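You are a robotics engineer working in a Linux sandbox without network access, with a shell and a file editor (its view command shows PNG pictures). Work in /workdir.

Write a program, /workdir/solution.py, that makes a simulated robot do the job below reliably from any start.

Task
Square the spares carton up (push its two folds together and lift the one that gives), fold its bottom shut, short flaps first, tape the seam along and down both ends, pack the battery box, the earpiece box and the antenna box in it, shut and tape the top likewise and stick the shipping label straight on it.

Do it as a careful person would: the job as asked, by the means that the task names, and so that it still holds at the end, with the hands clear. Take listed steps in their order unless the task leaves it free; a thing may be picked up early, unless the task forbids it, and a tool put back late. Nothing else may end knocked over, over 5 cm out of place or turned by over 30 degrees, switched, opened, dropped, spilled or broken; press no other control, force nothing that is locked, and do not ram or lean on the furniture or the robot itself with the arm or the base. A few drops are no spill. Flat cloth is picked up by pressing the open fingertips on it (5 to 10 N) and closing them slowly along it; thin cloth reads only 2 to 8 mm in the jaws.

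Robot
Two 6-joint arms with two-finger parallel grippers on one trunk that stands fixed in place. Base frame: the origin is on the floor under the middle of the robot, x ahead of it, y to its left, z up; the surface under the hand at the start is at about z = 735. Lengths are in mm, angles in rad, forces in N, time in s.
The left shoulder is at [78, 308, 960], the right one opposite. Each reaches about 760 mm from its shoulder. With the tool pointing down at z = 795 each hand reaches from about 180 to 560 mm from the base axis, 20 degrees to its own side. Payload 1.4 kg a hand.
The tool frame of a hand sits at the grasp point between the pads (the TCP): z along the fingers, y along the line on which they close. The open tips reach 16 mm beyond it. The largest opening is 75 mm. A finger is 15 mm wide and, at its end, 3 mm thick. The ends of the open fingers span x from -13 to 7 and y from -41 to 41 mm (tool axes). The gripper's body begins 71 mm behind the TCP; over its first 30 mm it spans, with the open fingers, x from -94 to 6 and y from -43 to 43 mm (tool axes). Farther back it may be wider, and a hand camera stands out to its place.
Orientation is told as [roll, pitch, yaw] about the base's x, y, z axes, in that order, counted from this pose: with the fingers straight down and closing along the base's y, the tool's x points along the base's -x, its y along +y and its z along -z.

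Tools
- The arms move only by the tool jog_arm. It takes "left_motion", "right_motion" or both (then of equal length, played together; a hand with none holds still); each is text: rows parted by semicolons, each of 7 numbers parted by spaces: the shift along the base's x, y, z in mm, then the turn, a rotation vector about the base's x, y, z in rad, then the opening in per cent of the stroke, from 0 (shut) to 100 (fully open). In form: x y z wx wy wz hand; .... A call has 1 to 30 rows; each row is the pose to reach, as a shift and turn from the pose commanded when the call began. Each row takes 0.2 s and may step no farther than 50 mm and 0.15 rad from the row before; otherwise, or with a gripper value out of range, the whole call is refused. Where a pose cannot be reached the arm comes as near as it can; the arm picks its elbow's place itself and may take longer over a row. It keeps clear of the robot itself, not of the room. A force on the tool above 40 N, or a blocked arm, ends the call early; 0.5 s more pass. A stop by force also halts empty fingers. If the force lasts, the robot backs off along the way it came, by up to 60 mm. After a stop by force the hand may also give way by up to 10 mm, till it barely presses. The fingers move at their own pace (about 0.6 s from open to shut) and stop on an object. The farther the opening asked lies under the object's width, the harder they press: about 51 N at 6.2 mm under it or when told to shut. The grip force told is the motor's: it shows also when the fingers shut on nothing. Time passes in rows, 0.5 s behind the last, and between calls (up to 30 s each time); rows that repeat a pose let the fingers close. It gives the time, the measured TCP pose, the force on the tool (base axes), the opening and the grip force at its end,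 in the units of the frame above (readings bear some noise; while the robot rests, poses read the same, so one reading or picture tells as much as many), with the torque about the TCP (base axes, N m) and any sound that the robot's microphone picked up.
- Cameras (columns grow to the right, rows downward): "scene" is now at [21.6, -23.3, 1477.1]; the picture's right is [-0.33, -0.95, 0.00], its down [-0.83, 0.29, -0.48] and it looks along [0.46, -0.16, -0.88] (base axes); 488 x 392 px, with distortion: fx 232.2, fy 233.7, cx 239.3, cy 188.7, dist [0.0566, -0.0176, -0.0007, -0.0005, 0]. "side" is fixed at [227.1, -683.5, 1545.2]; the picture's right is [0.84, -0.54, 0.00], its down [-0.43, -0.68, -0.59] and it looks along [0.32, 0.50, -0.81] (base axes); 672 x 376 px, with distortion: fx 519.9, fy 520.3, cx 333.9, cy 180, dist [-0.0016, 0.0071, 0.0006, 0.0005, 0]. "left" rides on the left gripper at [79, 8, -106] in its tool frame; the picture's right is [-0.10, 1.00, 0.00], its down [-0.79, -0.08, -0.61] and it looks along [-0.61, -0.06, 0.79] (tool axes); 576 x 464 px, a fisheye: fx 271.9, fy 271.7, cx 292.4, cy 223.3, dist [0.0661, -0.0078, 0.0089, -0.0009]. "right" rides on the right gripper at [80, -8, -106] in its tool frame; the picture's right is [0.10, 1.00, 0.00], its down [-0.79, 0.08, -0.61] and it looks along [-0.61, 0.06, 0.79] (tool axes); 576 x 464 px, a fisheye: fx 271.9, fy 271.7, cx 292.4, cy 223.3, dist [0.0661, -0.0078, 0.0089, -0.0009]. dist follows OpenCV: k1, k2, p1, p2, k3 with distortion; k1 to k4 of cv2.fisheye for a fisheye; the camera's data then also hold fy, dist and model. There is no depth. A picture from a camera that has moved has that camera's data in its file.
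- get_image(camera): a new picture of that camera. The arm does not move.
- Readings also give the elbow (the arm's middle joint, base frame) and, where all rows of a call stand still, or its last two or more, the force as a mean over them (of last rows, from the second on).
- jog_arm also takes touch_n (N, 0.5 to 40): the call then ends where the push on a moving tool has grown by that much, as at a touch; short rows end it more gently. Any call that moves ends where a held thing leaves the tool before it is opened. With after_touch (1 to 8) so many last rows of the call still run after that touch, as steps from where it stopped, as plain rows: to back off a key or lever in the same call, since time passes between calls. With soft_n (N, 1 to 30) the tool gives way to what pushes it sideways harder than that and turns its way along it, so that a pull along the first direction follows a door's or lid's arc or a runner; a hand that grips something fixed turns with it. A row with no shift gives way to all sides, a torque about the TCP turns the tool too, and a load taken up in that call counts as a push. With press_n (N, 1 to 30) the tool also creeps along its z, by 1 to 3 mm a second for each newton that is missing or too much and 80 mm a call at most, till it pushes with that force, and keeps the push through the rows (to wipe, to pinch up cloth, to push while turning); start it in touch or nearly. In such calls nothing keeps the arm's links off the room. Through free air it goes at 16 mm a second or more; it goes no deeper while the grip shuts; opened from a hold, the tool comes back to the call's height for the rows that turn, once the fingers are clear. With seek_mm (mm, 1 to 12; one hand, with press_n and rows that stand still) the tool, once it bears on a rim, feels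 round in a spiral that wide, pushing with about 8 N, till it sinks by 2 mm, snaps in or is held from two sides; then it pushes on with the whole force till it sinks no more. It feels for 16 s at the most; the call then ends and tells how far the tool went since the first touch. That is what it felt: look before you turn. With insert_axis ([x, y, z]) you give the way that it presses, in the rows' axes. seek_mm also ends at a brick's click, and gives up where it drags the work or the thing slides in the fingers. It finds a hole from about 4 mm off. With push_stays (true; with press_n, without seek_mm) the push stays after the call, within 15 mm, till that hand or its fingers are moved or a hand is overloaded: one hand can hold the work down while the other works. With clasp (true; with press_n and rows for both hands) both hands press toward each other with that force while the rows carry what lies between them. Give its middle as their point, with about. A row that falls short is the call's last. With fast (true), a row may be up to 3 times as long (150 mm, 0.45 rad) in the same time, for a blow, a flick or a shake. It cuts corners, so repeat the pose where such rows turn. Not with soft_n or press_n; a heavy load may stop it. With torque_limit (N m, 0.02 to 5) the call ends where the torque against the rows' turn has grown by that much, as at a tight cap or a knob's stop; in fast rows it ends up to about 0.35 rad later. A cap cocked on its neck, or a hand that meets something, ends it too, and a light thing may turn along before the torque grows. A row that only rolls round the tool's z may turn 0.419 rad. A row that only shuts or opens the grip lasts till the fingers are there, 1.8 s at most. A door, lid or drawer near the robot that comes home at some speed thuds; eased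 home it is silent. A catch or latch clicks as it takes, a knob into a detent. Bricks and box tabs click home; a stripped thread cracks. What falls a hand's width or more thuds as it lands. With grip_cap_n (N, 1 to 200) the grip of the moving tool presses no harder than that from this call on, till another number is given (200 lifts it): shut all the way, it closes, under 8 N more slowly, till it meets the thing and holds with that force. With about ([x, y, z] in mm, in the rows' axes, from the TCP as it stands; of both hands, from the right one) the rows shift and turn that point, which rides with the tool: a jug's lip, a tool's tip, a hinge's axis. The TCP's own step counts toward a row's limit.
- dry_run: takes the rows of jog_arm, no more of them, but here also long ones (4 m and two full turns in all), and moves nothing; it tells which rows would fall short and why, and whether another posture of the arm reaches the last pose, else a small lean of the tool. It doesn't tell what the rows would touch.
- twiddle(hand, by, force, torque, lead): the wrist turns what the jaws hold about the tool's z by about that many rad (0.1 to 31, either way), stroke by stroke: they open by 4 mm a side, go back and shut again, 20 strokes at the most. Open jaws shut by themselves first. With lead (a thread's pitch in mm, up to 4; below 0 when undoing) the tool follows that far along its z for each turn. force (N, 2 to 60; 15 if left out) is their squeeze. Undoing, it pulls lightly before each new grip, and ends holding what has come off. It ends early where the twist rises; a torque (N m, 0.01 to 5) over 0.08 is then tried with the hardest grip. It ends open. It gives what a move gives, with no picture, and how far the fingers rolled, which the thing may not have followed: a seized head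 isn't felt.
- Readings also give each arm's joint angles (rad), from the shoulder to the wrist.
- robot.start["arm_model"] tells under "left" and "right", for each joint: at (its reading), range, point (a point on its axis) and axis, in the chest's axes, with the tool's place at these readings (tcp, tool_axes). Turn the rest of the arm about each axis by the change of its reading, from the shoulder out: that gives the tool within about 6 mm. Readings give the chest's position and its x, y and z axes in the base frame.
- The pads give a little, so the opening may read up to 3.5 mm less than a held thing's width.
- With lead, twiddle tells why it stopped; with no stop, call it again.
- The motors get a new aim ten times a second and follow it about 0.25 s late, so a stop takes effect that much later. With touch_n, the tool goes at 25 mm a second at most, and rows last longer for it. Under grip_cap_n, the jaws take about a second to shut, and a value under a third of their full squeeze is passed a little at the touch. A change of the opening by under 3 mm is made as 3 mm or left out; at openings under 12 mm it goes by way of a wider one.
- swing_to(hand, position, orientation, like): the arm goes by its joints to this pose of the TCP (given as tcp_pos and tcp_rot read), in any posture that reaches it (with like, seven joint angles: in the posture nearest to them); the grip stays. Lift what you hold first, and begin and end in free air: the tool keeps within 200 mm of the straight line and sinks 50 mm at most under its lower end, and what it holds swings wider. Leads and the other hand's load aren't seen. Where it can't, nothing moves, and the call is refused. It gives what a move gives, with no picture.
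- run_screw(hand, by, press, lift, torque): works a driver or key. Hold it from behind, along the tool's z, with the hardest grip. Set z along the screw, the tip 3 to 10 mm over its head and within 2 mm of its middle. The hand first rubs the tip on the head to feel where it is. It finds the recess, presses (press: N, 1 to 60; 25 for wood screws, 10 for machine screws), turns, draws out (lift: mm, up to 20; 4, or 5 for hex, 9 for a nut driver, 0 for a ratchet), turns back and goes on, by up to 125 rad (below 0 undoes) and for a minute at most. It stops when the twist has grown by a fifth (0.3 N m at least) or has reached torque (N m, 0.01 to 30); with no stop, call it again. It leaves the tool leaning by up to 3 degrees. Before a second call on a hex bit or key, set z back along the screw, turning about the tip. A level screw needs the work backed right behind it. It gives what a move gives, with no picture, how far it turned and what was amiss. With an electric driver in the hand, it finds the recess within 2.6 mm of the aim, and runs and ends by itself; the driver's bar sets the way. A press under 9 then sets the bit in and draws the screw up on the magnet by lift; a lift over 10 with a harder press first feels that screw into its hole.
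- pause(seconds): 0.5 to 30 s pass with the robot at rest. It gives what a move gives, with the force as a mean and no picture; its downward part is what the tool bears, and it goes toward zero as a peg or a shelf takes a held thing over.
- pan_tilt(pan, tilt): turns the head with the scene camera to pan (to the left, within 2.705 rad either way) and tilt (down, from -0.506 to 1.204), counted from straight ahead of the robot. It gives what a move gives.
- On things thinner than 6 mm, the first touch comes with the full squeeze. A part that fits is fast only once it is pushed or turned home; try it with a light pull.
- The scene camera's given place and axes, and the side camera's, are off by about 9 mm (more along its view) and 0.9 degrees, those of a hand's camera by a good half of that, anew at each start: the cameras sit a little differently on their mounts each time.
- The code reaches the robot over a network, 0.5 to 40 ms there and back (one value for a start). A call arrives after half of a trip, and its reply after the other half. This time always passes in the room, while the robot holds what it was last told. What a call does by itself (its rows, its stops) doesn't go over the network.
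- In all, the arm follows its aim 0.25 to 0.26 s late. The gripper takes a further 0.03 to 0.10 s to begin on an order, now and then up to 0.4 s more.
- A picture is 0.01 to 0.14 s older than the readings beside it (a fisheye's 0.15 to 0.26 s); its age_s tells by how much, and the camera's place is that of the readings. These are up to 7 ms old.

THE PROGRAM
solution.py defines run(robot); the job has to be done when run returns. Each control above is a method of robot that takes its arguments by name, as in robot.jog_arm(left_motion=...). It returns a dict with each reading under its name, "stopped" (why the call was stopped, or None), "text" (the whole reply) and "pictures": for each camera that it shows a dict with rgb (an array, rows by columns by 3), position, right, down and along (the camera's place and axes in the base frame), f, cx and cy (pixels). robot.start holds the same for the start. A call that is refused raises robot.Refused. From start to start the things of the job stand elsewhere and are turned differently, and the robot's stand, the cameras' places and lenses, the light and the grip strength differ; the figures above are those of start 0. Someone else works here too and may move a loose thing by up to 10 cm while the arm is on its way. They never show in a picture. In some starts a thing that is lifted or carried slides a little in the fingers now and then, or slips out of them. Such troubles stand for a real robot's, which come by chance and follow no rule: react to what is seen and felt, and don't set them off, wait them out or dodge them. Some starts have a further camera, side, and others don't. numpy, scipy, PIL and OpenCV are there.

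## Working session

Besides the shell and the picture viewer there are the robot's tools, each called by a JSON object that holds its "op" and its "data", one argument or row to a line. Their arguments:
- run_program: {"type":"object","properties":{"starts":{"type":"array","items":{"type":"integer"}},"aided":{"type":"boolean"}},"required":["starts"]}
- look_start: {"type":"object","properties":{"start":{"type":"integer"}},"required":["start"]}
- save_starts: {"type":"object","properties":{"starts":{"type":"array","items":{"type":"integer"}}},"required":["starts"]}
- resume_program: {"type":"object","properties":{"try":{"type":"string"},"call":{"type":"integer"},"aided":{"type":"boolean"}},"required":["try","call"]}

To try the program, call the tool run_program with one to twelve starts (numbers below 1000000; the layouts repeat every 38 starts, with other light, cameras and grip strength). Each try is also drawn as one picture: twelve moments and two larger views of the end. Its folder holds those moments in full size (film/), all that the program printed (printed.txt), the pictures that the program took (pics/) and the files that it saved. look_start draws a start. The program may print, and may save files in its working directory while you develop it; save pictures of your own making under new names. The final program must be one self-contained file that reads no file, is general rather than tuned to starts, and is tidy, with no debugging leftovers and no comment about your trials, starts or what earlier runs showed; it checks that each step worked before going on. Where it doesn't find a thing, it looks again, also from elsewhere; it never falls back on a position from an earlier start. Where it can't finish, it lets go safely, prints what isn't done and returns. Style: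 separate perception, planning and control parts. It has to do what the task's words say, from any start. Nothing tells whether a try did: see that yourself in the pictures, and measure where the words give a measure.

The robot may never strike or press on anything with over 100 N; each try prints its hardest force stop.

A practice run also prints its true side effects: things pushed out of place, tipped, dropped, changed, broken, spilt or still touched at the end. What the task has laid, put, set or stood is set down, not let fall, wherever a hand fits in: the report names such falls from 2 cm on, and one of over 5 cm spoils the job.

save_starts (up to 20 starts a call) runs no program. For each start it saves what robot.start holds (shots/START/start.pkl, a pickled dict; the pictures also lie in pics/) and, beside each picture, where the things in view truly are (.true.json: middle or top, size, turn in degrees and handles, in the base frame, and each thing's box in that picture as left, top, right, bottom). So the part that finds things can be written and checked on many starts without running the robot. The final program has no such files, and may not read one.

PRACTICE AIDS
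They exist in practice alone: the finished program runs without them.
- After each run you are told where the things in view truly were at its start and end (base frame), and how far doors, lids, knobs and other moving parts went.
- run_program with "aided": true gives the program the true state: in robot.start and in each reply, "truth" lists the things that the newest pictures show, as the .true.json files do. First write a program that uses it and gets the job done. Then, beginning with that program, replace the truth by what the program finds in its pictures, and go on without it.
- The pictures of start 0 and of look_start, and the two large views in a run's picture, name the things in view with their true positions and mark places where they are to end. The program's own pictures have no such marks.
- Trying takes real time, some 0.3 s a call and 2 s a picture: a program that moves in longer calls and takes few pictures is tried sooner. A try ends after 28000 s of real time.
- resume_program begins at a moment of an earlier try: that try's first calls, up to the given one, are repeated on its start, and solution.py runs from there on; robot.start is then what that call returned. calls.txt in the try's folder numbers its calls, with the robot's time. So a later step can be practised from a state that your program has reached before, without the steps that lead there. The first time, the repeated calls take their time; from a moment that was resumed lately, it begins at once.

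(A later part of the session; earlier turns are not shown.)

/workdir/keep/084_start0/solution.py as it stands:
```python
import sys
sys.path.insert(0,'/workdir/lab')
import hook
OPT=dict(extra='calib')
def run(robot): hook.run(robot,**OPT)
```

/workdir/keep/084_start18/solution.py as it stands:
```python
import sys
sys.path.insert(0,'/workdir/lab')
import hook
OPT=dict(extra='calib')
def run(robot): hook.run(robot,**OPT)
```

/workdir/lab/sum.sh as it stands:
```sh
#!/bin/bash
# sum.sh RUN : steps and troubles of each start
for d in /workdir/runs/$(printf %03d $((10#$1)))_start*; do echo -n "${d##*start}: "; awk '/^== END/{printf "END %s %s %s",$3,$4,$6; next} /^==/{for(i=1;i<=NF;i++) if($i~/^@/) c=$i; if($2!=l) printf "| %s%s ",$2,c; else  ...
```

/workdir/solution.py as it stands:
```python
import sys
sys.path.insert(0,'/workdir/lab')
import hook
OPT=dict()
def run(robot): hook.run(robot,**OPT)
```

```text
truly, at the start (base frame, mm): spares carton middle [450.0, -145.0, 737.0], turned -90.0 degrees; battery box middle [317.0, 175.0, 749.0], turned -114.0 degrees; spares carton inside top [405.0, -145.0, 823.0], turned -90.0 degrees; earpiece box middle [499.0, 41.0, 751.0], turned -142.0 degrees; antenna box middle [459.0, 160.0, 748.0], turned 20.0 degrees; shipping label middle [600.0, 100.0, 810.0], turned -90.0 degrees; spares carton left bottom flap middle [360.0, -110.0, 744.0], turned to 0.0 degrees (shut 90.0, open 0.0); spares carton front bottom flap middle [356.0, -145.0, 737.0], turned to 0.0 degrees (shut 90.0, open 0.0); spares carton back bottom flap middle [356.0, -315.0, 747.0], turned to 0.0 degrees (shut 90.0, open 0.0); spares carton left wall middle [450.0, -110.0, 744.0], turned to 2.0 degrees (shut 90.0, open 0.0); label feeder middle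 [626.0, 100.0, 772.0], turned -90.0 degrees; spares carton right bottom flap middle [360.0, -350.0, 740.0], turned to -0.0 degrees (shut 90.0, open 0.0); spares carton back wall middle [450.0, -315.0, 747.0], turned to 178.0 degrees (shut 90.0, open 0.0); spares carton right wall middle [450.0, -350.0, 740.0], turned to 2.0 degrees (shut 90.0, open 0.0); spares carton left top flap middle [540.0, -110.0, 744.0], turned to 0.0 degrees (shut 90.0, open 0.0); spares carton front top flap middle [544.0, -145.0, 737.0], turned to 0.0 degrees (shut 90.0, open 0.0)
truly, at the end (base frame, mm): spares carton middle [543.0, -107.0, 787.0], turned -43.0 degrees; battery box middle [451.0, -218.0, 755.0], turned -45.0 degrees; spares carton inside top [484.0, -171.0, 743.0], turned -43.0 degrees; earpiece box middle [535.0, -138.0, 757.0], turned 137.0 degrees; antenna box middle [487.0, -177.0, 755.0], turned -41.0 degrees; shipping label middle [518.0, -138.0, 840.0], turned -132.0 degrees; red tape gun middle [463.0, -566.0, 764.0], turned 12.0 degrees; spares carton back wall middle [424.0, -234.0, 787.0], turned to 89.2 degrees (shut 90.0, open 0.0); spares carton back top flap middle [453.0, -202.0, 838.0], turned to 90.2 degrees (shut 90.0, open 0.0); spares carton right top flap middle [542.0, -223.0, 834.0], turned to 89.9 degrees (shut 90.0, open 0.0)
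truly, parts that move: spares carton left bottom flap turns from 90 (shut) to 0 (open) degrees: 0 at the start, 0 to 147.9 on the way, 89.7 at the end; spares carton front bottom flap turns from 90 (shut) to 0 (open) degrees: 0 at the start, -0.5 to 90.3 on the way, 90 at the end; spares carton back bottom flap turns from 90 (shut) to 0 (open) degrees: 0 at the start, -11.3 to 90.3 on the way, 90 at the end; spares carton left wall turns from 90 (shut) to 0 (open) degrees: 2 at the start, 2 to 135 on the way, 90.8 at the end; spares carton right bottom flap turns from 90 (shut) to 0 (open) degrees: -0 at the start, -0 to 145.8 on the way, 89.7 at the end; spares carton back wall turns from 90 (shut) to 0 (open) degrees: 178 at the start, 45 to 178 on the way, 89.2 at the end; spares carton right wall turns from 90 (shut) to 0 (open) degrees: 2 at the start, 2 to 135 on the way, 90.8 at the end; spares carton left top flap turns from 90 (shut) to 0 (open) degrees: 0 at the start, 0 to 146.2 on the way, 89.9 at the end

start 158: the program ran to its end; ended at 1081 s after 541 calls; force stops 0; side effects: none; picture: runs/116_start158/film.png
truly, at the start (base frame, mm): spares carton middle [471.0, -204.0, 737.0], turned -91.0 degrees; battery box middle [416.0, 49.0, 749.0], turned 176.0 degrees; spares carton inside top [427.0, -203.0, 823.0], turned -91.0 degrees; earpiece box middle [546.0, -18.0, 751.0], turned 176.0 degrees; antenna box middle [567.0, 146.0, 748.0], turned -29.0 degrees; shipping label middle [679.0, 94.0, 810.0], turned -89.0 degrees; spares carton left bottom flap middle [382.0, -167.0, 744.0], turned to 0.0 degrees (shut 90.0, open 0.0); spares carton front bottom flap middle [377.0, -202.0, 737.0], turned to 0.0 degrees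 (shut 90.0, open 0.0); spares carton left wall middle [472.0, -169.0, 744.0], turned to 2.0 degrees (shut 90.0, open 0.0); spares carton back bottom flap middle [374.0, -372.0, 747.0], turned to 0.0 degrees (shut 90.0, open 0.0); spares carton back wall middle [468.0, -374.0, 747.0], turned to 178.0 degrees (shut 90.0, open 0.0); spares carton right bottom flap middle [377.0, -407.0, 740.0], turned to -0.0 degrees (shut 90.0, open 0.0); spares carton left top flap middle [562.0, -171.0, 744.0], turned to 0.0 degrees (shut 90.0, open 0.0); spares carton front top flap middle [565.0, -206.0, 737.0], turned to 0.0 degrees (shut 90.0, open 0.0); spares carton right wall middle [467.0, -409.0, 740.0], turned to 2.0 degrees (shut 90.0, open 0.0); spares carton back top flap middle [561.0, -376.0, 747.0], turned to 0.0 degrees (shut 90.0, open 0.0)
truly, at the end (base frame, mm): spares carton middle [535.0, -122.0, 787.0], turned -42.0 degrees; battery box middle [445.0, -238.0, 755.0], turned 138.0 degrees; spares carton inside top [477.0, -187.0, 743.0], turned -42.0 degrees; earpiece box middle [528.0, -155.0, 757.0], turned 141.0 degrees; antenna box middle [474.0, -192.0, 755.0], turned -43.0 degrees; shipping label middle [503.0, -160.0, 840.0], turned -133.0 degrees; red tape gun middle [553.0, -572.0, 764.0], turned 2.0 degrees; spares carton back wall middle [418.0, -251.0, 787.0], turned to 90.2 degrees (shut 90.0, open 0.0); spares carton back top flap middle [448.0, -219.0, 838.0], turned to 90.2 degrees (shut 90.0, open 0.0); spares carton right top flap middle [535.0, -240.0, 834.0], turned to 89.9 degrees (shut 90.0, open 0.0); spares carton right wall middle [567.0, -269.0, 787.0], turned to 89.8 degrees (shut 90.0, open 0.0); spares carton back bottom flap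 middle [448.0, -219.0, 737.0], turned to 90.0 degrees (shut 90.0, open 0.0)
truly, parts that move: spares carton left bottom flap turns from 90 (shut) to 0 (open) degrees: 0 at the start, -0.1 to 145.8 on the way, 89.7 at the end; spares carton front bottom flap turns from 90 (shut) to 0 (open) degrees: 0 at the start, -0.2 to 90.3 on the way, 90 at the end; spares carton left wall turns from 90 (shut) to 0 (open) degrees: 2 at the start, 2 to 132.7 on the way, 89.8 at the end; spares carton back bottom flap turns from 90 (shut) to 0 (open) degrees: 0 at the start, -7.9 to 90.3 on the way, 90 at the end; spares carton back wall turns from 90 (shut) to 0 (open) degrees: 178 at the start, 47.3 to 178 on the way, 90.2 at the end; spares carton right bottom flap turns from 90 (shut) to 0 (open) degrees: -0 at the start, -0 to 143.5 on the way, 89.7 at the end; spares carton left top flap turns from 90 (shut) to 0 (open) degrees: 0 at the start, -0.4 to 147.1 on the way, 89.9 at the end; spares carton front top flap turns from 90 (shut) to 0 (open) degrees: 0 at the start, -2.7 to 90.3 on the way, 90.1 at the end

start 160: the program ran to its end; ended at 1197 s after 586 calls; force stops 0; side effects: none; picture: runs/116_start160/film.png
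truly, at the start (base frame, mm): spares carton middle [450.0, -195.0, 737.0], turned -90.0 degrees; battery box middle [331.0, 51.0, 749.0], turned -3.0 degrees; spares carton inside top [405.0, -195.0, 823.0], turned -90.0 degrees; earpiece box middle [438.0, 29.0, 751.0], turned 89.0 degrees; antenna box middle [401.0, 153.0, 748.0], turned -157.0 degrees; shipping label middle [600.0, 50.0, 810.0], turned -90.0 degrees; spares carton left bottom flap middle [360.0, -160.0, 744.0], turned to 0.0 degrees (shut 90.0, open 0.0); spares carton front bottom flap middle [356.0, -195.0, 737.0], turned to 0.0 degrees (shut 90.0, open 0.0); spares carton left wall middle [450.0, -160.0, 744.0], turned to 2.0 degrees (shut 90.0, open 0.0); spares carton back bottom flap middle [356.0, -365.0, 747.0], turned to 0.0 degrees (shut 90.0, open 0.0); label feeder middle [626.0, 50.0, 772.0], turned -90.0 degrees; spares carton right bottom flap middle [360.0, -400.0, 740.0], turned to -0.0 degrees (shut 90.0, open 0.0); spares carton back wall middle [450.0, -365.0, 747.0], turned to 178.0 degrees (shut 90.0, open 0.0); spares carton left top flap middle [540.0, -160.0, 744.0], turned to 0.0 degrees (shut 90.0, open 0.0); spares carton front top flap middle [544.0, -195.0, 737.0], turned to 0.0 degrees (shut 90.0, open 0.0); spares carton right wall middle [450.0, -400.0, 740.0], turned to 2.0 degrees (shut 90.0, open 0.0)
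truly, at the end (base frame, mm): spares carton middle [538.0, -124.0, 787.0], turned -43.0 degrees; battery box middle [448.0, -240.0, 755.0], turned -43.0 degrees; spares carton inside top [479.0, -188.0, 743.0], turned -43.0 degrees; earpiece box middle [529.0, -157.0, 757.0], turned 142.0 degrees; antenna box middle [482.0, -194.0, 755.0], turned 139.0 degrees; shipping label middle [512.0, -162.0, 840.0], turned -136.0 degrees; red tape gun middle [466.0, -616.0, 764.0], turned 11.0 degrees; spares carton back wall middle [422.0, -254.0, 787.0], turned to 91.4 degrees (shut 90.0, open 0.0); spares carton back top flap middle [452.0, -222.0, 838.0], turned to 90.3 degrees (shut 90.0, open 0.0); spares carton right top flap middle [537.0, -243.0, 833.0], turned to 91.7 degrees (shut 90.0, open 0.0); spares carton right wall middle [569.0, -272.0, 787.0], turned to 88.6 degrees (shut 90.0, open 0.0); spares carton back bottom flap middle [452.0, -222.0, 737.0], turned to 90.0 degrees (shut 90.0, open 0.0)
truly, parts that move: spares carton left bottom flap turns from 90 (shut) to 0 (open) degrees: 0 at the start, -1.5 to 147.5 on the way, 89.7 at the end; spares carton front bottom flap turns from 90 (shut) to 0 (open) degrees: 0 at the start, -0.2 to 90.3 on the way, 90 at the end; spares carton left wall turns from 90 (shut) to 0 (open) degrees: 2 at the start, 2 to 135 on the way, 88.6 at the end; spares carton back bottom flap turns from 90 (shut) to 0 (open) degrees: 0 at the start, -10.2 to 90.3 on the way, 90 at the end; spares carton right bottom flap turns from 90 (shut) to 0 (open) degrees: -0 at the start, -0 to 149.8 on the way, 89.7 at the end; spares carton back wall turns from 90 (shut) to 0 (open) degrees: 178 at the start, 45 to 178 on the way, 91.4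 at the end; spares carton left top flap turns from 90 (shut) to 0 (open) degrees: 0 at the start, 0 to 149.8 on the way, 91.1 at the end; spares carton front top flap turns from 90 (shut) to 0 (open) degrees: 0 at the start, -1.8 to 90.3 on the way, 90.3 at the end
```

```bash
cd /workdir && export OMP_NUM_THREADS=1 PYTHONPATH=$PYTHONPATH:lab:tmp && lab/sum.sh 116 | sed -E 's/( @[0-9]+)+ \|/ |/g' | cut -c1-400; python3 lab/tapes.py 116 | cut -c1-220 | head -60
```

```text
1038: | 1@66 | 2@77 @87 [the antenna box is not between the fingers.] | 3@179 | 4@188 | 5@237 | 6@301 | 7@347 | 8@429 | 9@487 | 10@549 | 11@575 @585 END @587 t1202 real1261
146: | 1@66 | 2@77 | 3@147 | 4@156 | 5@206 | 6@265 | 7@311 | 8@388 | 9@439 | 10@499 | 11@525 @535 END @537 t1034 real1141
149: | 1@66 | 2@77 | 3@136 | 4@145 | 5@202 | 6@262 | 7@308 | 8@385 | 9@443 | 10@504 | 11@530 @540 END @542 t1110 real1193
150: | 1@66 | 2@77 | 3@147 | 4@156 | 5@205 | 6@266 | 7@312 | 8@389 | 9@448 | 10@509 | 11@535 @545 END @547 t1091 real1179
152: | 1@66 | 2@77 | 3@147 | 4@156 | 5@205 | 6@268 | 7@314 [the battery box is not between the fingers.] | 8@404 | 9@454 | 10@515 | 11@541 @551 END @553 t1072 real1157
153: | 1@66 | 2@77 @87 [the earpiece box is not between the fingers.] | 3@177 | 4@186 | 5@255 | 6@315 | 7@361 | 8@438 | 9@496 | 10@556 | 11@582 @592 END @594 t1182 real1233
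154: | 1@66 | 2@77 | 3@158 | 4@167 | 5@224 | 6@296 | 7@350 [the battery box is not between the fingers.] | 8@439 | 9@516 | 10@577 | 11@603 @613 END @615 t1256 real1275
155: | 1@66 | 2@86 | 3@156 | 4@165 | 5@222 | 6@282 | 7@328 | 8@431 | 9@482 | 10@542 | 11@568 @578 END @580 t1122 real1164
156: | 1@66 | 2@77 | 3@152 | 4@161 | 5@221 | 6@282 | 7@328 | 8@405 | 9@455 | 10@514 | 11@540 @550 END @552 t1086 real1185
157: | 1@66 | 2@77 | 3@147 | 4@156 | 5@205 | 6@266 | 7@312 | 8@389 | 9@447 | 10@507 | 11@533 @543 END @545 t1071 real1170
158: | 1@66 | 2@77 | 3@131 | 4@140 | 5@199 | 6@260 | 7@306 | 8@383 | 9@441 | 10@502 | 11@528 @538 END @540 t1078 real1164
160: | 1@66 | 2@77 | 3@167 | 4@176 | 5@233 | 6@298 | 7@344 | 8@421 | 9@487 | 10@547 | 11@573 @583 END @585 t1194 real1260
116/1038 #253 B climb 10mm 2° -6/-61 -4/-60 1/-56 3/-40 3/-17 | top -8..6 | down 1mm 0° 6/-19 6/-35 7/-52 6/-54  snap44 snap41 
116/1038 #503 U climb 0mm 0° 3/-45 4/-30 3/-12 3/-7 | top -4..7 | down 0mm 0° 5/-23 7/-39 9/-42 8/-42  snap41 
116/146 #221 B climb 1mm 0° 2/-50 0/-29 0/-9 0/-2 | top -17..0 | down 4mm 0° -14/-22 -5/-36 -2/-51 -1/-56  snap38 
116/146 #454 U climb 3mm 0° -1/-40 -3/-35 -4/-16 -6/-11 | top -16..0 | down 3mm 0° -10/-22 -4/-36 -2/-41 -2/-43  snap38 
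116/149 #218 B climb 0mm 0° -1/-53 0/-35 -1/-16 1/-9 | top -27..0 | down 5mm 0° -15/-24 -7/-36 -3/-53 -1/-58  snap38 
116/149 #459 U climb 2mm 0° -3/-41 -4/-35 -4/-15 -3/-10 | top -21..0 | down 2mm 0° -10/-24 -3/-38 -1/-44 2/-45  snap38 
116/150 #221 B climb 1mm 0° 0/-42 2/-27 2/-6 1/1 | top -12..1 | down 1mm 0° -10/-19 -4/-36 1/-53 4/-56  snap38 
116/150 #464 U climb 0mm 0° 0/-39 -3/-33 -3/-14 -2/-8 | top -17..0 | down 0mm 0° -9/-22 -1/-36 1/-42 2/-43  snap38 
116/152 #221 B climb 21mm 6° -13/-52 -11/-51 -7/-51 -2/-34 -5/-10 | top -30..1 | down 0mm 0° -9/-18 -4/-35 -2/-54 -2/-57  snap41 
116/152 #470 U climb 0mm 0° 1/-37 4/-29 2/-11 2/-6 | top -19..0 | down 0mm 0° -7/-23 -3/-39 -2/-42 1/-44  snap38 
116/153 #271 B climb 1mm 0° -1/-58 1/-39 1/-19 2/-12 | top -14..0 | down 3mm 0° -5/-21 -1/-35 1/-52 1/-55  snap41 
116/153 #512 U climb 0mm 0° 0/-38 -2/-34 0/-16 0/-9 | top -7..3 | down 1mm 0° -2/-23 1/-35 2/-40 2/-40  snap41 
116/154 #253 B climb 1mm 0° 0/-52 -4/-34 -3/-8 | top -14..3 | down 2mm 0° -4/-24 -2/-37 0/-55 1/-57  snap41 
116/154 #532 U climb 0mm 0° -4/-39 -1/-30 -2/-11 -2/-6 | top -10..2 | down 0mm 0° -3/-27 1/-39 2/-43 1/-42  snap38 
116/155 #237 B climb 0mm 0° 6/-52 8/-35 7/-12 7/-5 | top -18..5 | down 1mm 0° 1/-21 2/-35 5/-54 6/-54  snap38 
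116/155 #498 U climb 0mm 0° 3/-44 5/-31 4/-16 0/-9 | top -24..4 | down 0mm 0° -2/-22 0/-37 3/-44 5/-46  snap38 
116/156 #237 B climb 1mm 0° 0/-56 2/-36 2/-16 3/-9 | top -22..2 | down 3mm 0° -9/-20 -6/-36 -4/-55 0/-56  snap38 
116/156 #471 U climb 2mm 0° -2/-42 -5/-36 -3/-16 -2/-10 | top -18..1 | down 2mm 0° -7/-23 -3/-35 -2/-42 -1/-44  snap41 
116/157 #221 B climb 1mm 0° 4/-50 4/-33 6/-10 5/-4 | top -11..5 | down 1mm 0° -2/-18 3/-33 7/-48 7/-52  snap38 
116/157 #462 U climb 1mm 0° 3/-46 1/-35 1/-15 1/-10 | top -14..5 | down 1mm 0° -1/-21 3/-35 6/-42 7/-43  snap14 snap38 
116/158 #215 B climb 4mm 1° -3/-55 -1/-37 1/-13 1/-10 | top -18..2 | down 5mm 1° -1/-23 2/-37 3/-54 3/-57  snap41 
116/158 #457 U climb 0mm 0° 2/-43 3/-33 2/-12 2/-7 | top -21..4 | down 0mm 0° -2/-22 1/-37 1/-42 2/-42  snap41 
116/160 #248 B climb 20mm 7° -8/-48 -6/-49 -7/-47 -9/-31 -5/-20 | top -29..-1 | down 1mm 0° -12/-20 -7/-37 -5/-54 -3/-56  snap38 
116/160 #502 U climb 0mm 0° -5/-38 -7/-30 -6/-12 -6/-8 | top -26..-5 | down 0mm 0° -18/-23 -11/-37 -9/-44 -5/-46  snap38 
```

```bash
cd /workdir && export OMP_NUM_THREADS=1 PYTHONPATH=$PYTHONPATH:lab:tmp && cp -r src tmp/src_116 && python3 lab/build.py final && wc solution.py && awk 'length>120' solution.py | wc -l && grep -n -i -E "truth|side\"|open\(|pickle|debug|start [0-9]|trial" solution.py | head; python3 -m pyflakes solution.py 2>&1 | head
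```

```text
3050 lines; 0 long
unused globals: []
  3049  18648 153353 solution.py
0
python3.13: No module named pyflakes
```

{"op": "run_program", "data": {
  "starts": [2001,2002,2003,2004,2005,2006,2007,2008,2009,2010,2011,2012]
}}

```text
start 2001: the program ran to its end; ended at 1103 s after 553 calls; force stops 0; side effects: none; picture: runs/117_start2001/film.png
truly, at the start (base frame, mm): spares carton middle [384.0, -200.0, 737.0], turned -78.0 degrees; battery box middle [434.0, 163.0, 749.0], turned 146.0 degrees; spares carton inside top [341.0, -210.0, 823.0], turned -78.0 degrees; earpiece box middle [438.0, 7.0, 751.0], turned -88.0 degrees; antenna box middle [310.0, 36.0, 748.0], turned -66.0 degrees; shipping label middle [594.0, 106.0, 810.0], turned -94.0 degrees; spares carton back bottom flap middle [329.0, -386.0, 747.0], turned to 0.0 degrees (shut 90.0, open 0.0); spares carton back wall middle [421.0, -366.0, 747.0], turned to 178.0 degrees (shut 90.0, open 0.0); spares carton front bottom flap middle [293.0, -220.0, 737.0], turned to 0.0 degrees (shut 90.0, open 0.0); spares carton left bottom flap middle [289.0, -185.0, 744.0], turned to 0.0 degrees (shut 90.0, open 0.0); spares carton left wall middle [377.0, -166.0, 744.0], turned to 2.0 degrees (shut 90.0, open 0.0); spares carton back top flap middle [513.0, -346.0, 747.0], turned to 0.0 degrees (shut 90.0, open 0.0); spares carton front top flap middle [476.0, -180.0, 737.0], turned to 0.0 degrees (shut 90.0, open 0.0); spares carton left top flap middle [465.0, -147.0, 744.0], turned to 0.0 degrees (shut 90.0, open 0.0); red tape gun middle [486.0, -557.0, 764.0], turned 4.0 degrees; leaflet middle [772.0, -207.0, 868.0], turned -84.0 degrees
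truly, at the end (base frame, mm): spares carton middle [530.0, -123.0, 787.0], turned -43.0 degrees; battery box middle [442.0, -240.0, 755.0], turned 137.0 degrees; spares carton inside top [471.0, -186.0, 743.0], turned -43.0 degrees; earpiece box middle [513.0, -150.0, 756.0], turned -34.0 degrees; antenna box middle [468.0, -192.0, 755.0], turned -41.0 degrees; shipping label middle [503.0, -155.0, 840.0], turned -134.0 degrees; red tape gun middle [483.0, -554.0, 764.0], turned 5.0 degrees; spares carton back wall middle [417.0, -254.0, 787.0], turned to 92.3 degrees (shut 90.0, open 0.0); spares carton back top flap middle [446.0, -223.0, 838.0], turned to 90.2 degrees (shut 90.0, open 0.0); spares carton right top flap middle [530.0, -244.0, 833.0], turned to 91.7 degrees (shut 90.0, open 0.0); spares carton right wall middle [563.0, -272.0, 787.0], turned to 87.7 degrees (shut 90.0, open 0.0); spares carton back bottom flap middle [446.0, -223.0, 737.0], turned to 90.0 degrees (shut 90.0, open 0.0)
truly, parts that move: spares carton back bottom flap turns from 90 (shut) to 0 (open) degrees: 0 at the start, -12.2 to 90.3 on the way, 90 at the end; spares carton back wall turns from 90 (shut) to 0 (open) degrees: 178 at the start, 46.8 to 178 on the way, 92.3 at the end; spares carton front bottom flap turns from 90 (shut) to 0 (open) degrees: 0 at the start, -0.3 to 90.3 on the way, 90 at the end; spares carton left bottom flap turns from 90 (shut) to 0 (open) degrees: 0 at the start, -0.1 to 147.4 on the way, 89.7 at the end; spares carton left wall turns from 90 (shut) to 0 (open) degrees: 2 at the start, 2 to 133.2 on the way, 87.7 at the end; spares carton back top flap turns from 90 (shut) to 0 (open) degrees: 0 at the start, -3 to 90.3 on the way, 90.2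 at the end; spares carton front top flap turns from 90 (shut) to 0 (open) degrees: 0 at the start, -2 to 90.3 on the way, 90.3 at the end; spares carton left top flap turns from 90 (shut) to 0 (open) degrees: 0 at the start, 0 to 148 on the way, 90.2 at the end

start 2002: the program ran to its end; ended at 1119 s after 566 calls; force stops 0; side effects: none; picture: runs/117_start2002/film.png
truly, at the start (base frame, mm): spares carton middle [500.0, -195.0, 737.0], turned -90.0 degrees; battery box middle [347.0, 57.0, 749.0], turned 64.0 degrees; spares carton inside top [455.0, -195.0, 823.0], turned -90.0 degrees; earpiece box middle [548.0, -11.0, 751.0], turned -172.0 degrees; antenna box middle [541.0, 149.0, 748.0], turned 157.0 degrees; shipping label middle [650.0, 50.0, 810.0], turned -90.0 degrees; spares carton left bottom flap middle [410.0, -160.0, 744.0], turned to 0.0 degrees (shut 90.0, open 0.0); spares carton front bottom flap middle [406.0, -195.0, 737.0], turned to 0.0 degrees (shut 90.0, open 0.0); spares carton back bottom flap middle [406.0, -365.0, 747.0], turned to 0.0 degrees (shut 90.0, open 0.0); spares carton left wall middle [500.0, -160.0, 744.0], turned to 2.0 degrees (shut 90.0, open 0.0); spares carton back wall middle [500.0, -365.0, 747.0], turned to 178.0 degrees (shut 90.0, open 0.0); spares carton left top flap middle [590.0, -160.0, 744.0], turned to 0.0 degrees (shut 90.0, open 0.0); spares carton front top flap middle [594.0, -195.0, 737.0], turned to 0.0 degrees (shut 90.0, open 0.0); spares carton back top flap middle [594.0, -365.0, 747.0], turned to 0.0 degrees (shut 90.0, open 0.0)
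truly, at the end (base frame, mm): spares carton middle [536.0, -120.0, 787.0], turned -43.0 degrees; battery box middle [448.0, -237.0, 755.0], turned 137.0 degrees; spares carton inside top [477.0, -184.0, 743.0], turned -43.0 degrees; earpiece box middle [530.0, -153.0, 757.0], turned 140.0 degrees; antenna box middle [476.0, -189.0, 755.0], turned 139.0 degrees; shipping label middle [515.0, -154.0, 840.0], turned -134.0 degrees; red tape gun middle [511.0, -614.0, 764.0], turned 11.0 degrees; spares carton back wall middle [423.0, -252.0, 787.0], turned to 92.3 degrees (shut 90.0, open 0.0); spares carton back top flap middle [453.0, -220.0, 838.0], turned to 90.3 degrees (shut 90.0, open 0.0); spares carton right top flap middle [537.0, -240.0, 832.0], turned to 92.9 degrees (shut 90.0, open 0.0); spares carton right wall middle [569.0, -268.0, 787.0], turned to 87.7 degrees (shut 90.0, open 0.0); spares carton back bottom flap middle [453.0, -220.0, 737.0], turned to 90.0 degrees (shut 90.0, open 0.0)
truly, parts that move: spares carton left bottom flap turns from 90 (shut) to 0 (open) degrees: 0 at the start, -0.6 to 147.8 on the way, 89.7 at the end; spares carton front bottom flap turns from 90 (shut) to 0 (open) degrees: 0 at the start, -0.3 to 90.3 on the way, 90 at the end; spares carton back bottom flap turns from 90 (shut) to 0 (open) degrees: 0 at the start, -10.7 to 90.3 on the way, 90 at the end; spares carton left wall turns from 90 (shut) to 0 (open) degrees: 2 at the start, 2 to 135 on the way, 87.7 at the end; spares carton back wall turns from 90 (shut) to 0 (open) degrees: 178 at the start, 45 to 178 on the way, 92.3 at the end; spares carton left top flap turns from 90 (shut) to 0 (open) degrees: 0 at the start, 0 to 146.8 on the way, 90 at the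 end; spares carton front top flap turns from 90 (shut) to 0 (open) degrees: 0 at the start, -2.1 to 90.3 on the way, 90.3 at the end; spares carton back top flap turns from 90 (shut) to 0 (open) degrees: 0 at the start, -2.3 to 90.3 on the way, 90.3 at the end

start 2003: the program ran to its end; ended at 1152 s after 572 calls; force stops 0; side effects: none; picture: runs/117_start2003/film.png
truly, at the start (base frame, mm): spares carton middle [400.0, -195.0, 737.0], turned -90.0 degrees; battery box middle [413.0, -3.0, 749.0], turned -147.0 degrees; spares carton inside top [355.0, -195.0, 823.0], turned -90.0 degrees; earpiece box middle [492.0, 173.0, 751.0], turned 6.0 degrees; antenna box middle [275.0, 130.0, 748.0], turned -44.0 degrees; shipping label middle [550.0, 50.0, 810.0], turned -90.0 degrees; spares carton front bottom flap middle [306.0, -195.0, 737.0], turned to 0.0 degrees (shut 90.0, open 0.0); spares carton back bottom flap middle [306.0, -365.0, 747.0], turned to 0.0 degrees (shut 90.0, open 0.0); spares carton back wall middle [400.0, -365.0, 747.0], turned to 178.0 degrees (shut 90.0, open 0.0); spares carton left bottom flap middle [310.0, -160.0, 744.0], turned to 0.0 degrees (shut 90.0, open 0.0); spares carton left wall middle [400.0, -160.0, 744.0], turned to 2.0 degrees (shut 90.0, open 0.0); spares carton right bottom flap middle [310.0, -400.0, 740.0], turned to -0.0 degrees (shut 90.0, open 0.0); spares carton right wall middle [400.0, -400.0, 740.0], turned to 2.0 degrees (shut 90.0, open 0.0); spares carton front top flap middle [494.0, -195.0, 737.0], turned to 0.0 degrees (shut 90.0, open 0.0); spares carton back top flap middle [494.0, -365.0, 747.0], turned to 0.0 degrees (shut 90.0, open 0.0); spares carton left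 top flap middle [490.0, -160.0, 744.0], turned to 0.0 degrees (shut 90.0, open 0.0)
truly, at the end (base frame, mm): spares carton middle [534.0, -117.0, 787.0], turned -43.0 degrees; battery box middle [441.0, -230.0, 755.0], turned 137.0 degrees; spares carton inside top [475.0, -181.0, 743.0], turned -43.0 degrees; earpiece box middle [524.0, -148.0, 757.0], turned -39.0 degrees; antenna box middle [472.0, -182.0, 755.0], turned -42.0 degrees; shipping label middle [499.0, -147.0, 840.0], turned -135.0 degrees; red tape gun middle [419.0, -620.0, 764.0], turned 10.0 degrees; spares carton back wall middle [415.0, -244.0, 787.0], turned to 90.1 degrees (shut 90.0, open 0.0); spares carton back top flap middle [445.0, -213.0, 838.0], turned to 90.2 degrees (shut 90.0, open 0.0); spares carton right top flap middle [532.0, -234.0, 834.0], turned to 90.1 degrees (shut 90.0, open 0.0); spares carton right wall middle [564.0, -264.0, 787.0], turned to 89.9 degrees (shut 90.0, open 0.0); spares carton back bottom flap middle [445.0, -213.0, 737.0], turned to 90.0 degrees (shut 90.0, open 0.0)
truly, parts that move: spares carton front bottom flap turns from 90 (shut) to 0 (open) degrees: 0 at the start, -0.2 to 90.3 on the way, 90 at the end; spares carton back bottom flap turns from 90 (shut) to 0 (open) degrees: 0 at the start, -9.7 to 90.3 on the way, 90 at the end; spares carton back wall turns from 90 (shut) to 0 (open) degrees: 178 at the start, 45 to 178 on the way, 90.1 at the end; spares carton left bottom flap turns from 90 (shut) to 0 (open) degrees: 0 at the start, -1.5 to 143.4 on the way, 89.7 at the end; spares carton left wall turns from 90 (shut) to 0 (open) degrees: 2 at the start, 2 to 135 on the way, 89.9 at the end; spares carton right bottom flap turns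 from 90 (shut) to 0 (open) degrees: -0 at the start, -0 to 141.2 on the way, 89.7 at the end; spares carton right wall turns from 90 (shut) to 0 (open) degrees: 2 at the start, 2 to 135 on the way, 89.9 at the end; spares carton front top flap turns from 90 (shut) to 0 (open) degrees: 0 at the start, -2.2 to 90.3 on the way, 90.3 at the end

start 2004: the program ran to its end; ended at 1059 s after 545 calls; force stops 1, the hardest at 40 N; side effects: none; picture: runs/117_start2004/film.png
truly, at the start (base frame, mm): spares carton middle [432.0, -117.0, 737.0], turned -75.0 degrees; battery box middle [319.0, 130.0, 749.0], turned -111.0 degrees; spares carton inside top [389.0, -129.0, 823.0], turned -75.0 degrees; earpiece box middle [474.0, 83.0, 751.0], turned -88.0 degrees; antenna box middle [442.0, 235.0, 748.0], turned -121.0 degrees; shipping label middle [645.0, 165.0, 810.0], turned -118.0 degrees; spares carton left bottom flap middle [336.0, -107.0, 744.0], turned to 0.0 degrees (shut 90.0, open 0.0); spares carton front bottom flap middle [342.0, -142.0, 737.0], turned to 0.0 degrees (shut 90.0, open 0.0); spares carton left wall middle [423.0, -83.0, 744.0], turned to 2.0 degrees (shut 90.0, open 0.0); spares carton back bottom flap middle [386.0, -306.0, 747.0], turned to 0.0 degrees (shut 90.0, open 0.0); spares carton back wall middle [477.0, -281.0, 747.0], turned to 178.0 degrees (shut 90.0, open 0.0); spares carton left top flap middle [510.0, -60.0, 744.0], turned to 0.0 degrees (shut 90.0, open 0.0); spares carton front top flap middle [523.0, -92.0, 737.0], turned to 0.0 degrees (shut 90.0, open 0.0); spares carton back top flap middle [567.0, -256.0, 747.0], turned to 0.0 degrees (shut 90.0, open 0.0); red tape gun middle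 [515.0, -491.0, 764.0], turned 9.0 degrees
truly, at the end (base frame, mm): spares carton middle [548.0, -97.0, 787.0], turned -44.0 degrees; battery box middle [454.0, -207.0, 755.0], turned -46.0 degrees; spares carton inside top [488.0, -160.0, 743.0], turned -44.0 degrees; earpiece box middle [536.0, -125.0, 757.0], turned -43.0 degrees; antenna box middle [492.0, -164.0, 755.0], turned 137.0 degrees; shipping label middle [521.0, -125.0, 840.0], turned -133.0 degrees; red tape gun middle [510.0, -489.0, 764.0], turned 10.0 degrees; spares carton back wall middle [427.0, -222.0, 787.0], turned to 89.5 degrees (shut 90.0, open 0.0); spares carton back top flap middle [456.0, -191.0, 838.0], turned to 90.2 degrees (shut 90.0, open 0.0); spares carton right top flap middle [544.0, -213.0, 834.0], turned to 90.0 degrees (shut 90.0, open 0.0)
truly, parts that move: spares carton left bottom flap turns from 90 (shut) to 0 (open) degrees: 0 at the start, -1.1 to 146.5 on the way, 89.7 at the end; spares carton front bottom flap turns from 90 (shut) to 0 (open) degrees: 0 at the start, -0.5 to 90.3 on the way, 90 at the end; spares carton left wall turns from 90 (shut) to 0 (open) degrees: 2 at the start, 2 to 132.9 on the way, 90.5 at the end; spares carton back bottom flap turns from 90 (shut) to 0 (open) degrees: 0 at the start, -11.2 to 90.3 on the way, 90 at the end; spares carton back wall turns from 90 (shut) to 0 (open) degrees: 178 at the start, 47.1 to 178 on the way, 89.5 at the end; spares carton left top flap turns from 90 (shut) to 0 (open) degrees: 0 at the start, 0 to 147.8 on the way, 90 at the end; spares carton front top flap turns from 90 (shut) to 0 (open) degrees: 0 at the start, -2.6 to 90.3 on the way, 90.3 at the end; spares carton back top flap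 turns from 90 (shut) to 0 (open) degrees: 0 at the start, -2.2 to 90.3 on the way, 90.2 at the end
Trouble: a move ended early: stopped in row 2 (left hand): the force on the tool passed its limit at 40 N (the readings are from after the stop); the commanded pose is now the measured one.

start 2005: the program ran to its end; ended at 1076 s after 537 calls; force stops 0; side effects: none; picture: runs/117_start2005/film.png
truly, at the start (base frame, mm): spares carton middle [474.0, -95.0, 737.0], turned -81.0 degrees; battery box middle [420.0, 121.0, 749.0], turned 82.0 degrees; spares carton inside top [430.0, -102.0, 823.0], turned -81.0 degrees; earpiece box middle [531.0, 117.0, 751.0], turned 64.0 degrees; antenna box middle [405.0, 250.0, 748.0], turned 76.0 degrees; shipping label middle [672.0, 184.0, 810.0], turned -61.0 degrees; spares carton left bottom flap middle [380.0, -75.0, 744.0], turned to 0.0 degrees (shut 90.0, open 0.0); spares carton front bottom flap middle [382.0, -110.0, 737.0], turned to 0.0 degrees (shut 90.0, open 0.0); spares carton left wall middle [469.0, -61.0, 744.0], turned to 2.0 degrees (shut 90.0, open 0.0); spares carton back bottom flap middle [408.0, -278.0, 747.0], turned to 0.0 degrees (shut 90.0, open 0.0); spares carton right bottom flap middle [418.0, -312.0, 740.0], turned to -0.0 degrees (shut 90.0, open 0.0); spares carton left top flap middle [558.0, -47.0, 744.0], turned to 0.0 degrees (shut 90.0, open 0.0); spares carton back wall middle [501.0, -263.0, 747.0], turned to 178.0 degrees (shut 90.0, open 0.0); spares carton front top flap middle [567.0, -81.0, 737.0], turned to 0.0 degrees (shut 90.0, open 0.0); spares carton right wall middle [506.0, -298.0, 740.0], turned to 2.0 degrees (shut 90.0, open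 0.0)
truly, at the end (base frame, mm): spares carton middle [539.0, -84.0, 787.0], turned -43.0 degrees; battery box middle [451.0, -201.0, 755.0], turned 137.0 degrees; spares carton inside top [480.0, -148.0, 743.0], turned -43.0 degrees; earpiece box middle [534.0, -117.0, 757.0], turned -43.0 degrees; antenna box middle [480.0, -153.0, 755.0], turned -42.0 degrees; shipping label middle [518.0, -117.0, 840.0], turned -135.0 degrees; red tape gun middle [528.0, -482.0, 764.0], turned 14.0 degrees; spares carton back wall middle [425.0, -216.0, 787.0], turned to 92.3 degrees (shut 90.0, open 0.0); spares carton back top flap middle [455.0, -184.0, 838.0], turned to 90.2 degrees (shut 90.0, open 0.0)
truly, parts that move: spares carton left bottom flap turns from 90 (shut) to 0 (open) degrees: 0 at the start, -1 to 149.9 on the way, 89.7 at the end; spares carton front bottom flap turns from 90 (shut) to 0 (open) degrees: 0 at the start, -0.2 to 90.3 on the way, 90 at the end; spares carton left wall turns from 90 (shut) to 0 (open) degrees: 2 at the start, 2 to 135 on the way, 87.7 at the end; spares carton back bottom flap turns from 90 (shut) to 0 (open) degrees: 0 at the start, -10.5 to 90.3 on the way, 90 at the end; spares carton right bottom flap turns from 90 (shut) to 0 (open) degrees: -0 at the start, -0 to 143.9 on the way, 89.7 at the end; spares carton left top flap turns from 90 (shut) to 0 (open) degrees: 0 at the start, 0 to 150.9 on the way, 91.8 at the end; spares carton back wall turns from 90 (shut) to 0 (open) degrees: 178 at the start, 45 to 178 on the way, 92.3 at the end; spares carton front top flap turns from 90 (shut) to 0 (open) degrees: 0 at the start, -3.9 to 90.3 on the way, 90.3 at the end

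start 2006: the program ran to its end; ended at 744 s after 523 calls; force stops 1, the hardest at 40 N; side effects: none; picture: runs/117_start2006/film.png
truly, at the start (base frame, mm): spares carton middle [378.0, -159.0, 737.0], turned -68.0 degrees; battery box middle [296.0, 177.0, 749.0], turned -69.0 degrees; spares carton inside top [336.0, -175.0, 823.0], turned -68.0 degrees; earpiece box middle [503.0, 55.0, 751.0], turned -156.0 degrees; antenna box middle [541.0, 181.0, 748.0], turned -9.0 degrees; shipping label middle [608.0, 64.0, 810.0], turned -104.0 degrees; spares carton left bottom flap middle [281.0, -159.0, 744.0], turned to 0.0 degrees (shut 90.0, open 0.0); spares carton front bottom flap middle [290.0, -193.0, 737.0], turned to 0.0 degrees (shut 90.0, open 0.0); spares carton left wall middle [365.0, -126.0, 744.0], turned to 2.0 degrees (shut 90.0, open 0.0); spares carton left top flap middle [448.0, -93.0, 744.0], turned to 0.0 degrees (shut 90.0, open 0.0); spares carton back bottom flap middle [353.0, -351.0, 747.0], turned to 0.0 degrees (shut 90.0, open 0.0); spares carton back wall middle [440.0, -317.0, 747.0], turned to 178.0 degrees (shut 90.0, open 0.0); spares carton front top flap middle [465.0, -124.0, 737.0], turned to 0.0 degrees (shut 90.0, open 0.0); spares carton right bottom flap middle [370.0, -383.0, 740.0], turned to -0.0 degrees (shut 90.0, open 0.0); spares carton right wall middle [453.0, -350.0, 740.0], turned to 2.0 degrees (shut 90.0, open 0.0); spares carton back top flap middle [527.0, -282.0, 747.0], turned to 0.0 degrees (shut 90.0, open 0.0)
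truly, at the end (base frame, mm): battery box middle [296.0, 177.0, 749.0], turned -69.0 degrees; spares carton inside top [359.0, -189.0, 823.0], turned -96.0 degrees; earpiece box middle [522.0, 108.0, 751.0], turned 173.0 degrees; antenna box middle [541.0, 181.0, 748.0], turned -9.0 degrees; shipping label middle [608.0, 64.0, 810.0], turned -104.0 degrees; red tape gun middle [400.0, -627.0, 764.0], turned 42.0 degrees; spares carton right bottom flap middle [293.0, -388.0, 740.0], turned to 0.1 degrees (shut 90.0, open 0.0); spares carton right wall middle [383.0, -397.0, 740.0], turned to 2.0 degrees (shut 90.0, open 0.0); spares carton back bottom flap middle [293.0, -353.0, 746.0], turned to 0.3 degrees (shut 90.0, open 0.0); spares carton back wall middle [386.0, -362.0, 747.0], turned to 178.0 degrees (shut 90.0, open 0.0); spares carton right top flap middle [472.0, -406.0, 740.0], turned to 0.2 degrees (shut 90.0, open 0.0); spares carton back top flap middle [480.0, -371.0, 746.0], turned to 0.2 degrees (shut 90.0, open 0.0); spares carton front bottom flap middle [310.0, -184.0, 737.0], turned to 0.1 degrees (shut 90.0, open 0.0)
truly, parts that move: spares carton left bottom flap turns from 90 (shut) to 0 (open) degrees: 0 at the start, 0 to 0.3 on the way, 0.2 at the end; spares carton front bottom flap turns from 90 (shut) to 0 (open) degrees: 0 at the start, 0 to 0.3 on the way, 0.1 at the end; spares carton left wall turns from 90 (shut) to 0 (open) degrees: 2 at the start, 2 to 2 on the way, 2 at the end; spares carton left top flap turns from 90 (shut) to 0 (open) degrees: 0 at the start, -0.3 to 0 on the way, -0.2 at the end; spares carton back bottom flap turns from 90 (shut) to 0 (open) degrees: 0 at the start, 0 to 0.4 on the way, 0.3 at the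 end; spares carton back wall turns from 90 (shut) to 0 (open) degrees: 178 at the start, 178 to 178 on the way, 178 at the end; spares carton front top flap turns from 90 (shut) to 0 (open) degrees: 0 at the start, 0 to 0.6 on the way, 0.5 at the end; spares carton right bottom flap turns from 90 (shut) to 0 (open) degrees: -0 at the start, -0 to 0.2 on the way, 0.1 at the end
Trouble: the earpiece box is not between the fingers.
Trouble: the fold does not give.
Trouble: the fold does not give.
Trouble: the fold does not give.
Trouble: the fold does not give.
Trouble: the fold does not give.
Trouble: the fold does not give.
Trouble: the fold does not give.
Trouble: a move ended early: stopped in row 6 (left hand): the force on the tool passed its limit at 40 N (the readings are from after the stop); the commanded pose is now the measured one.
Trouble: the fold does not give.
Trouble: the fold does not give.
Not done: square the carton up; stand the carton on end; fold the bottom shut; tape the bottom; turn the carton over; pack the boxes; fold the top shut; tape the top; stick the label on; put the tape gun back

start 2007: the program ran to its end; ended at 1102 s after 551 calls; force stops 0; side effects: none; picture: runs/117_start2007/film.png
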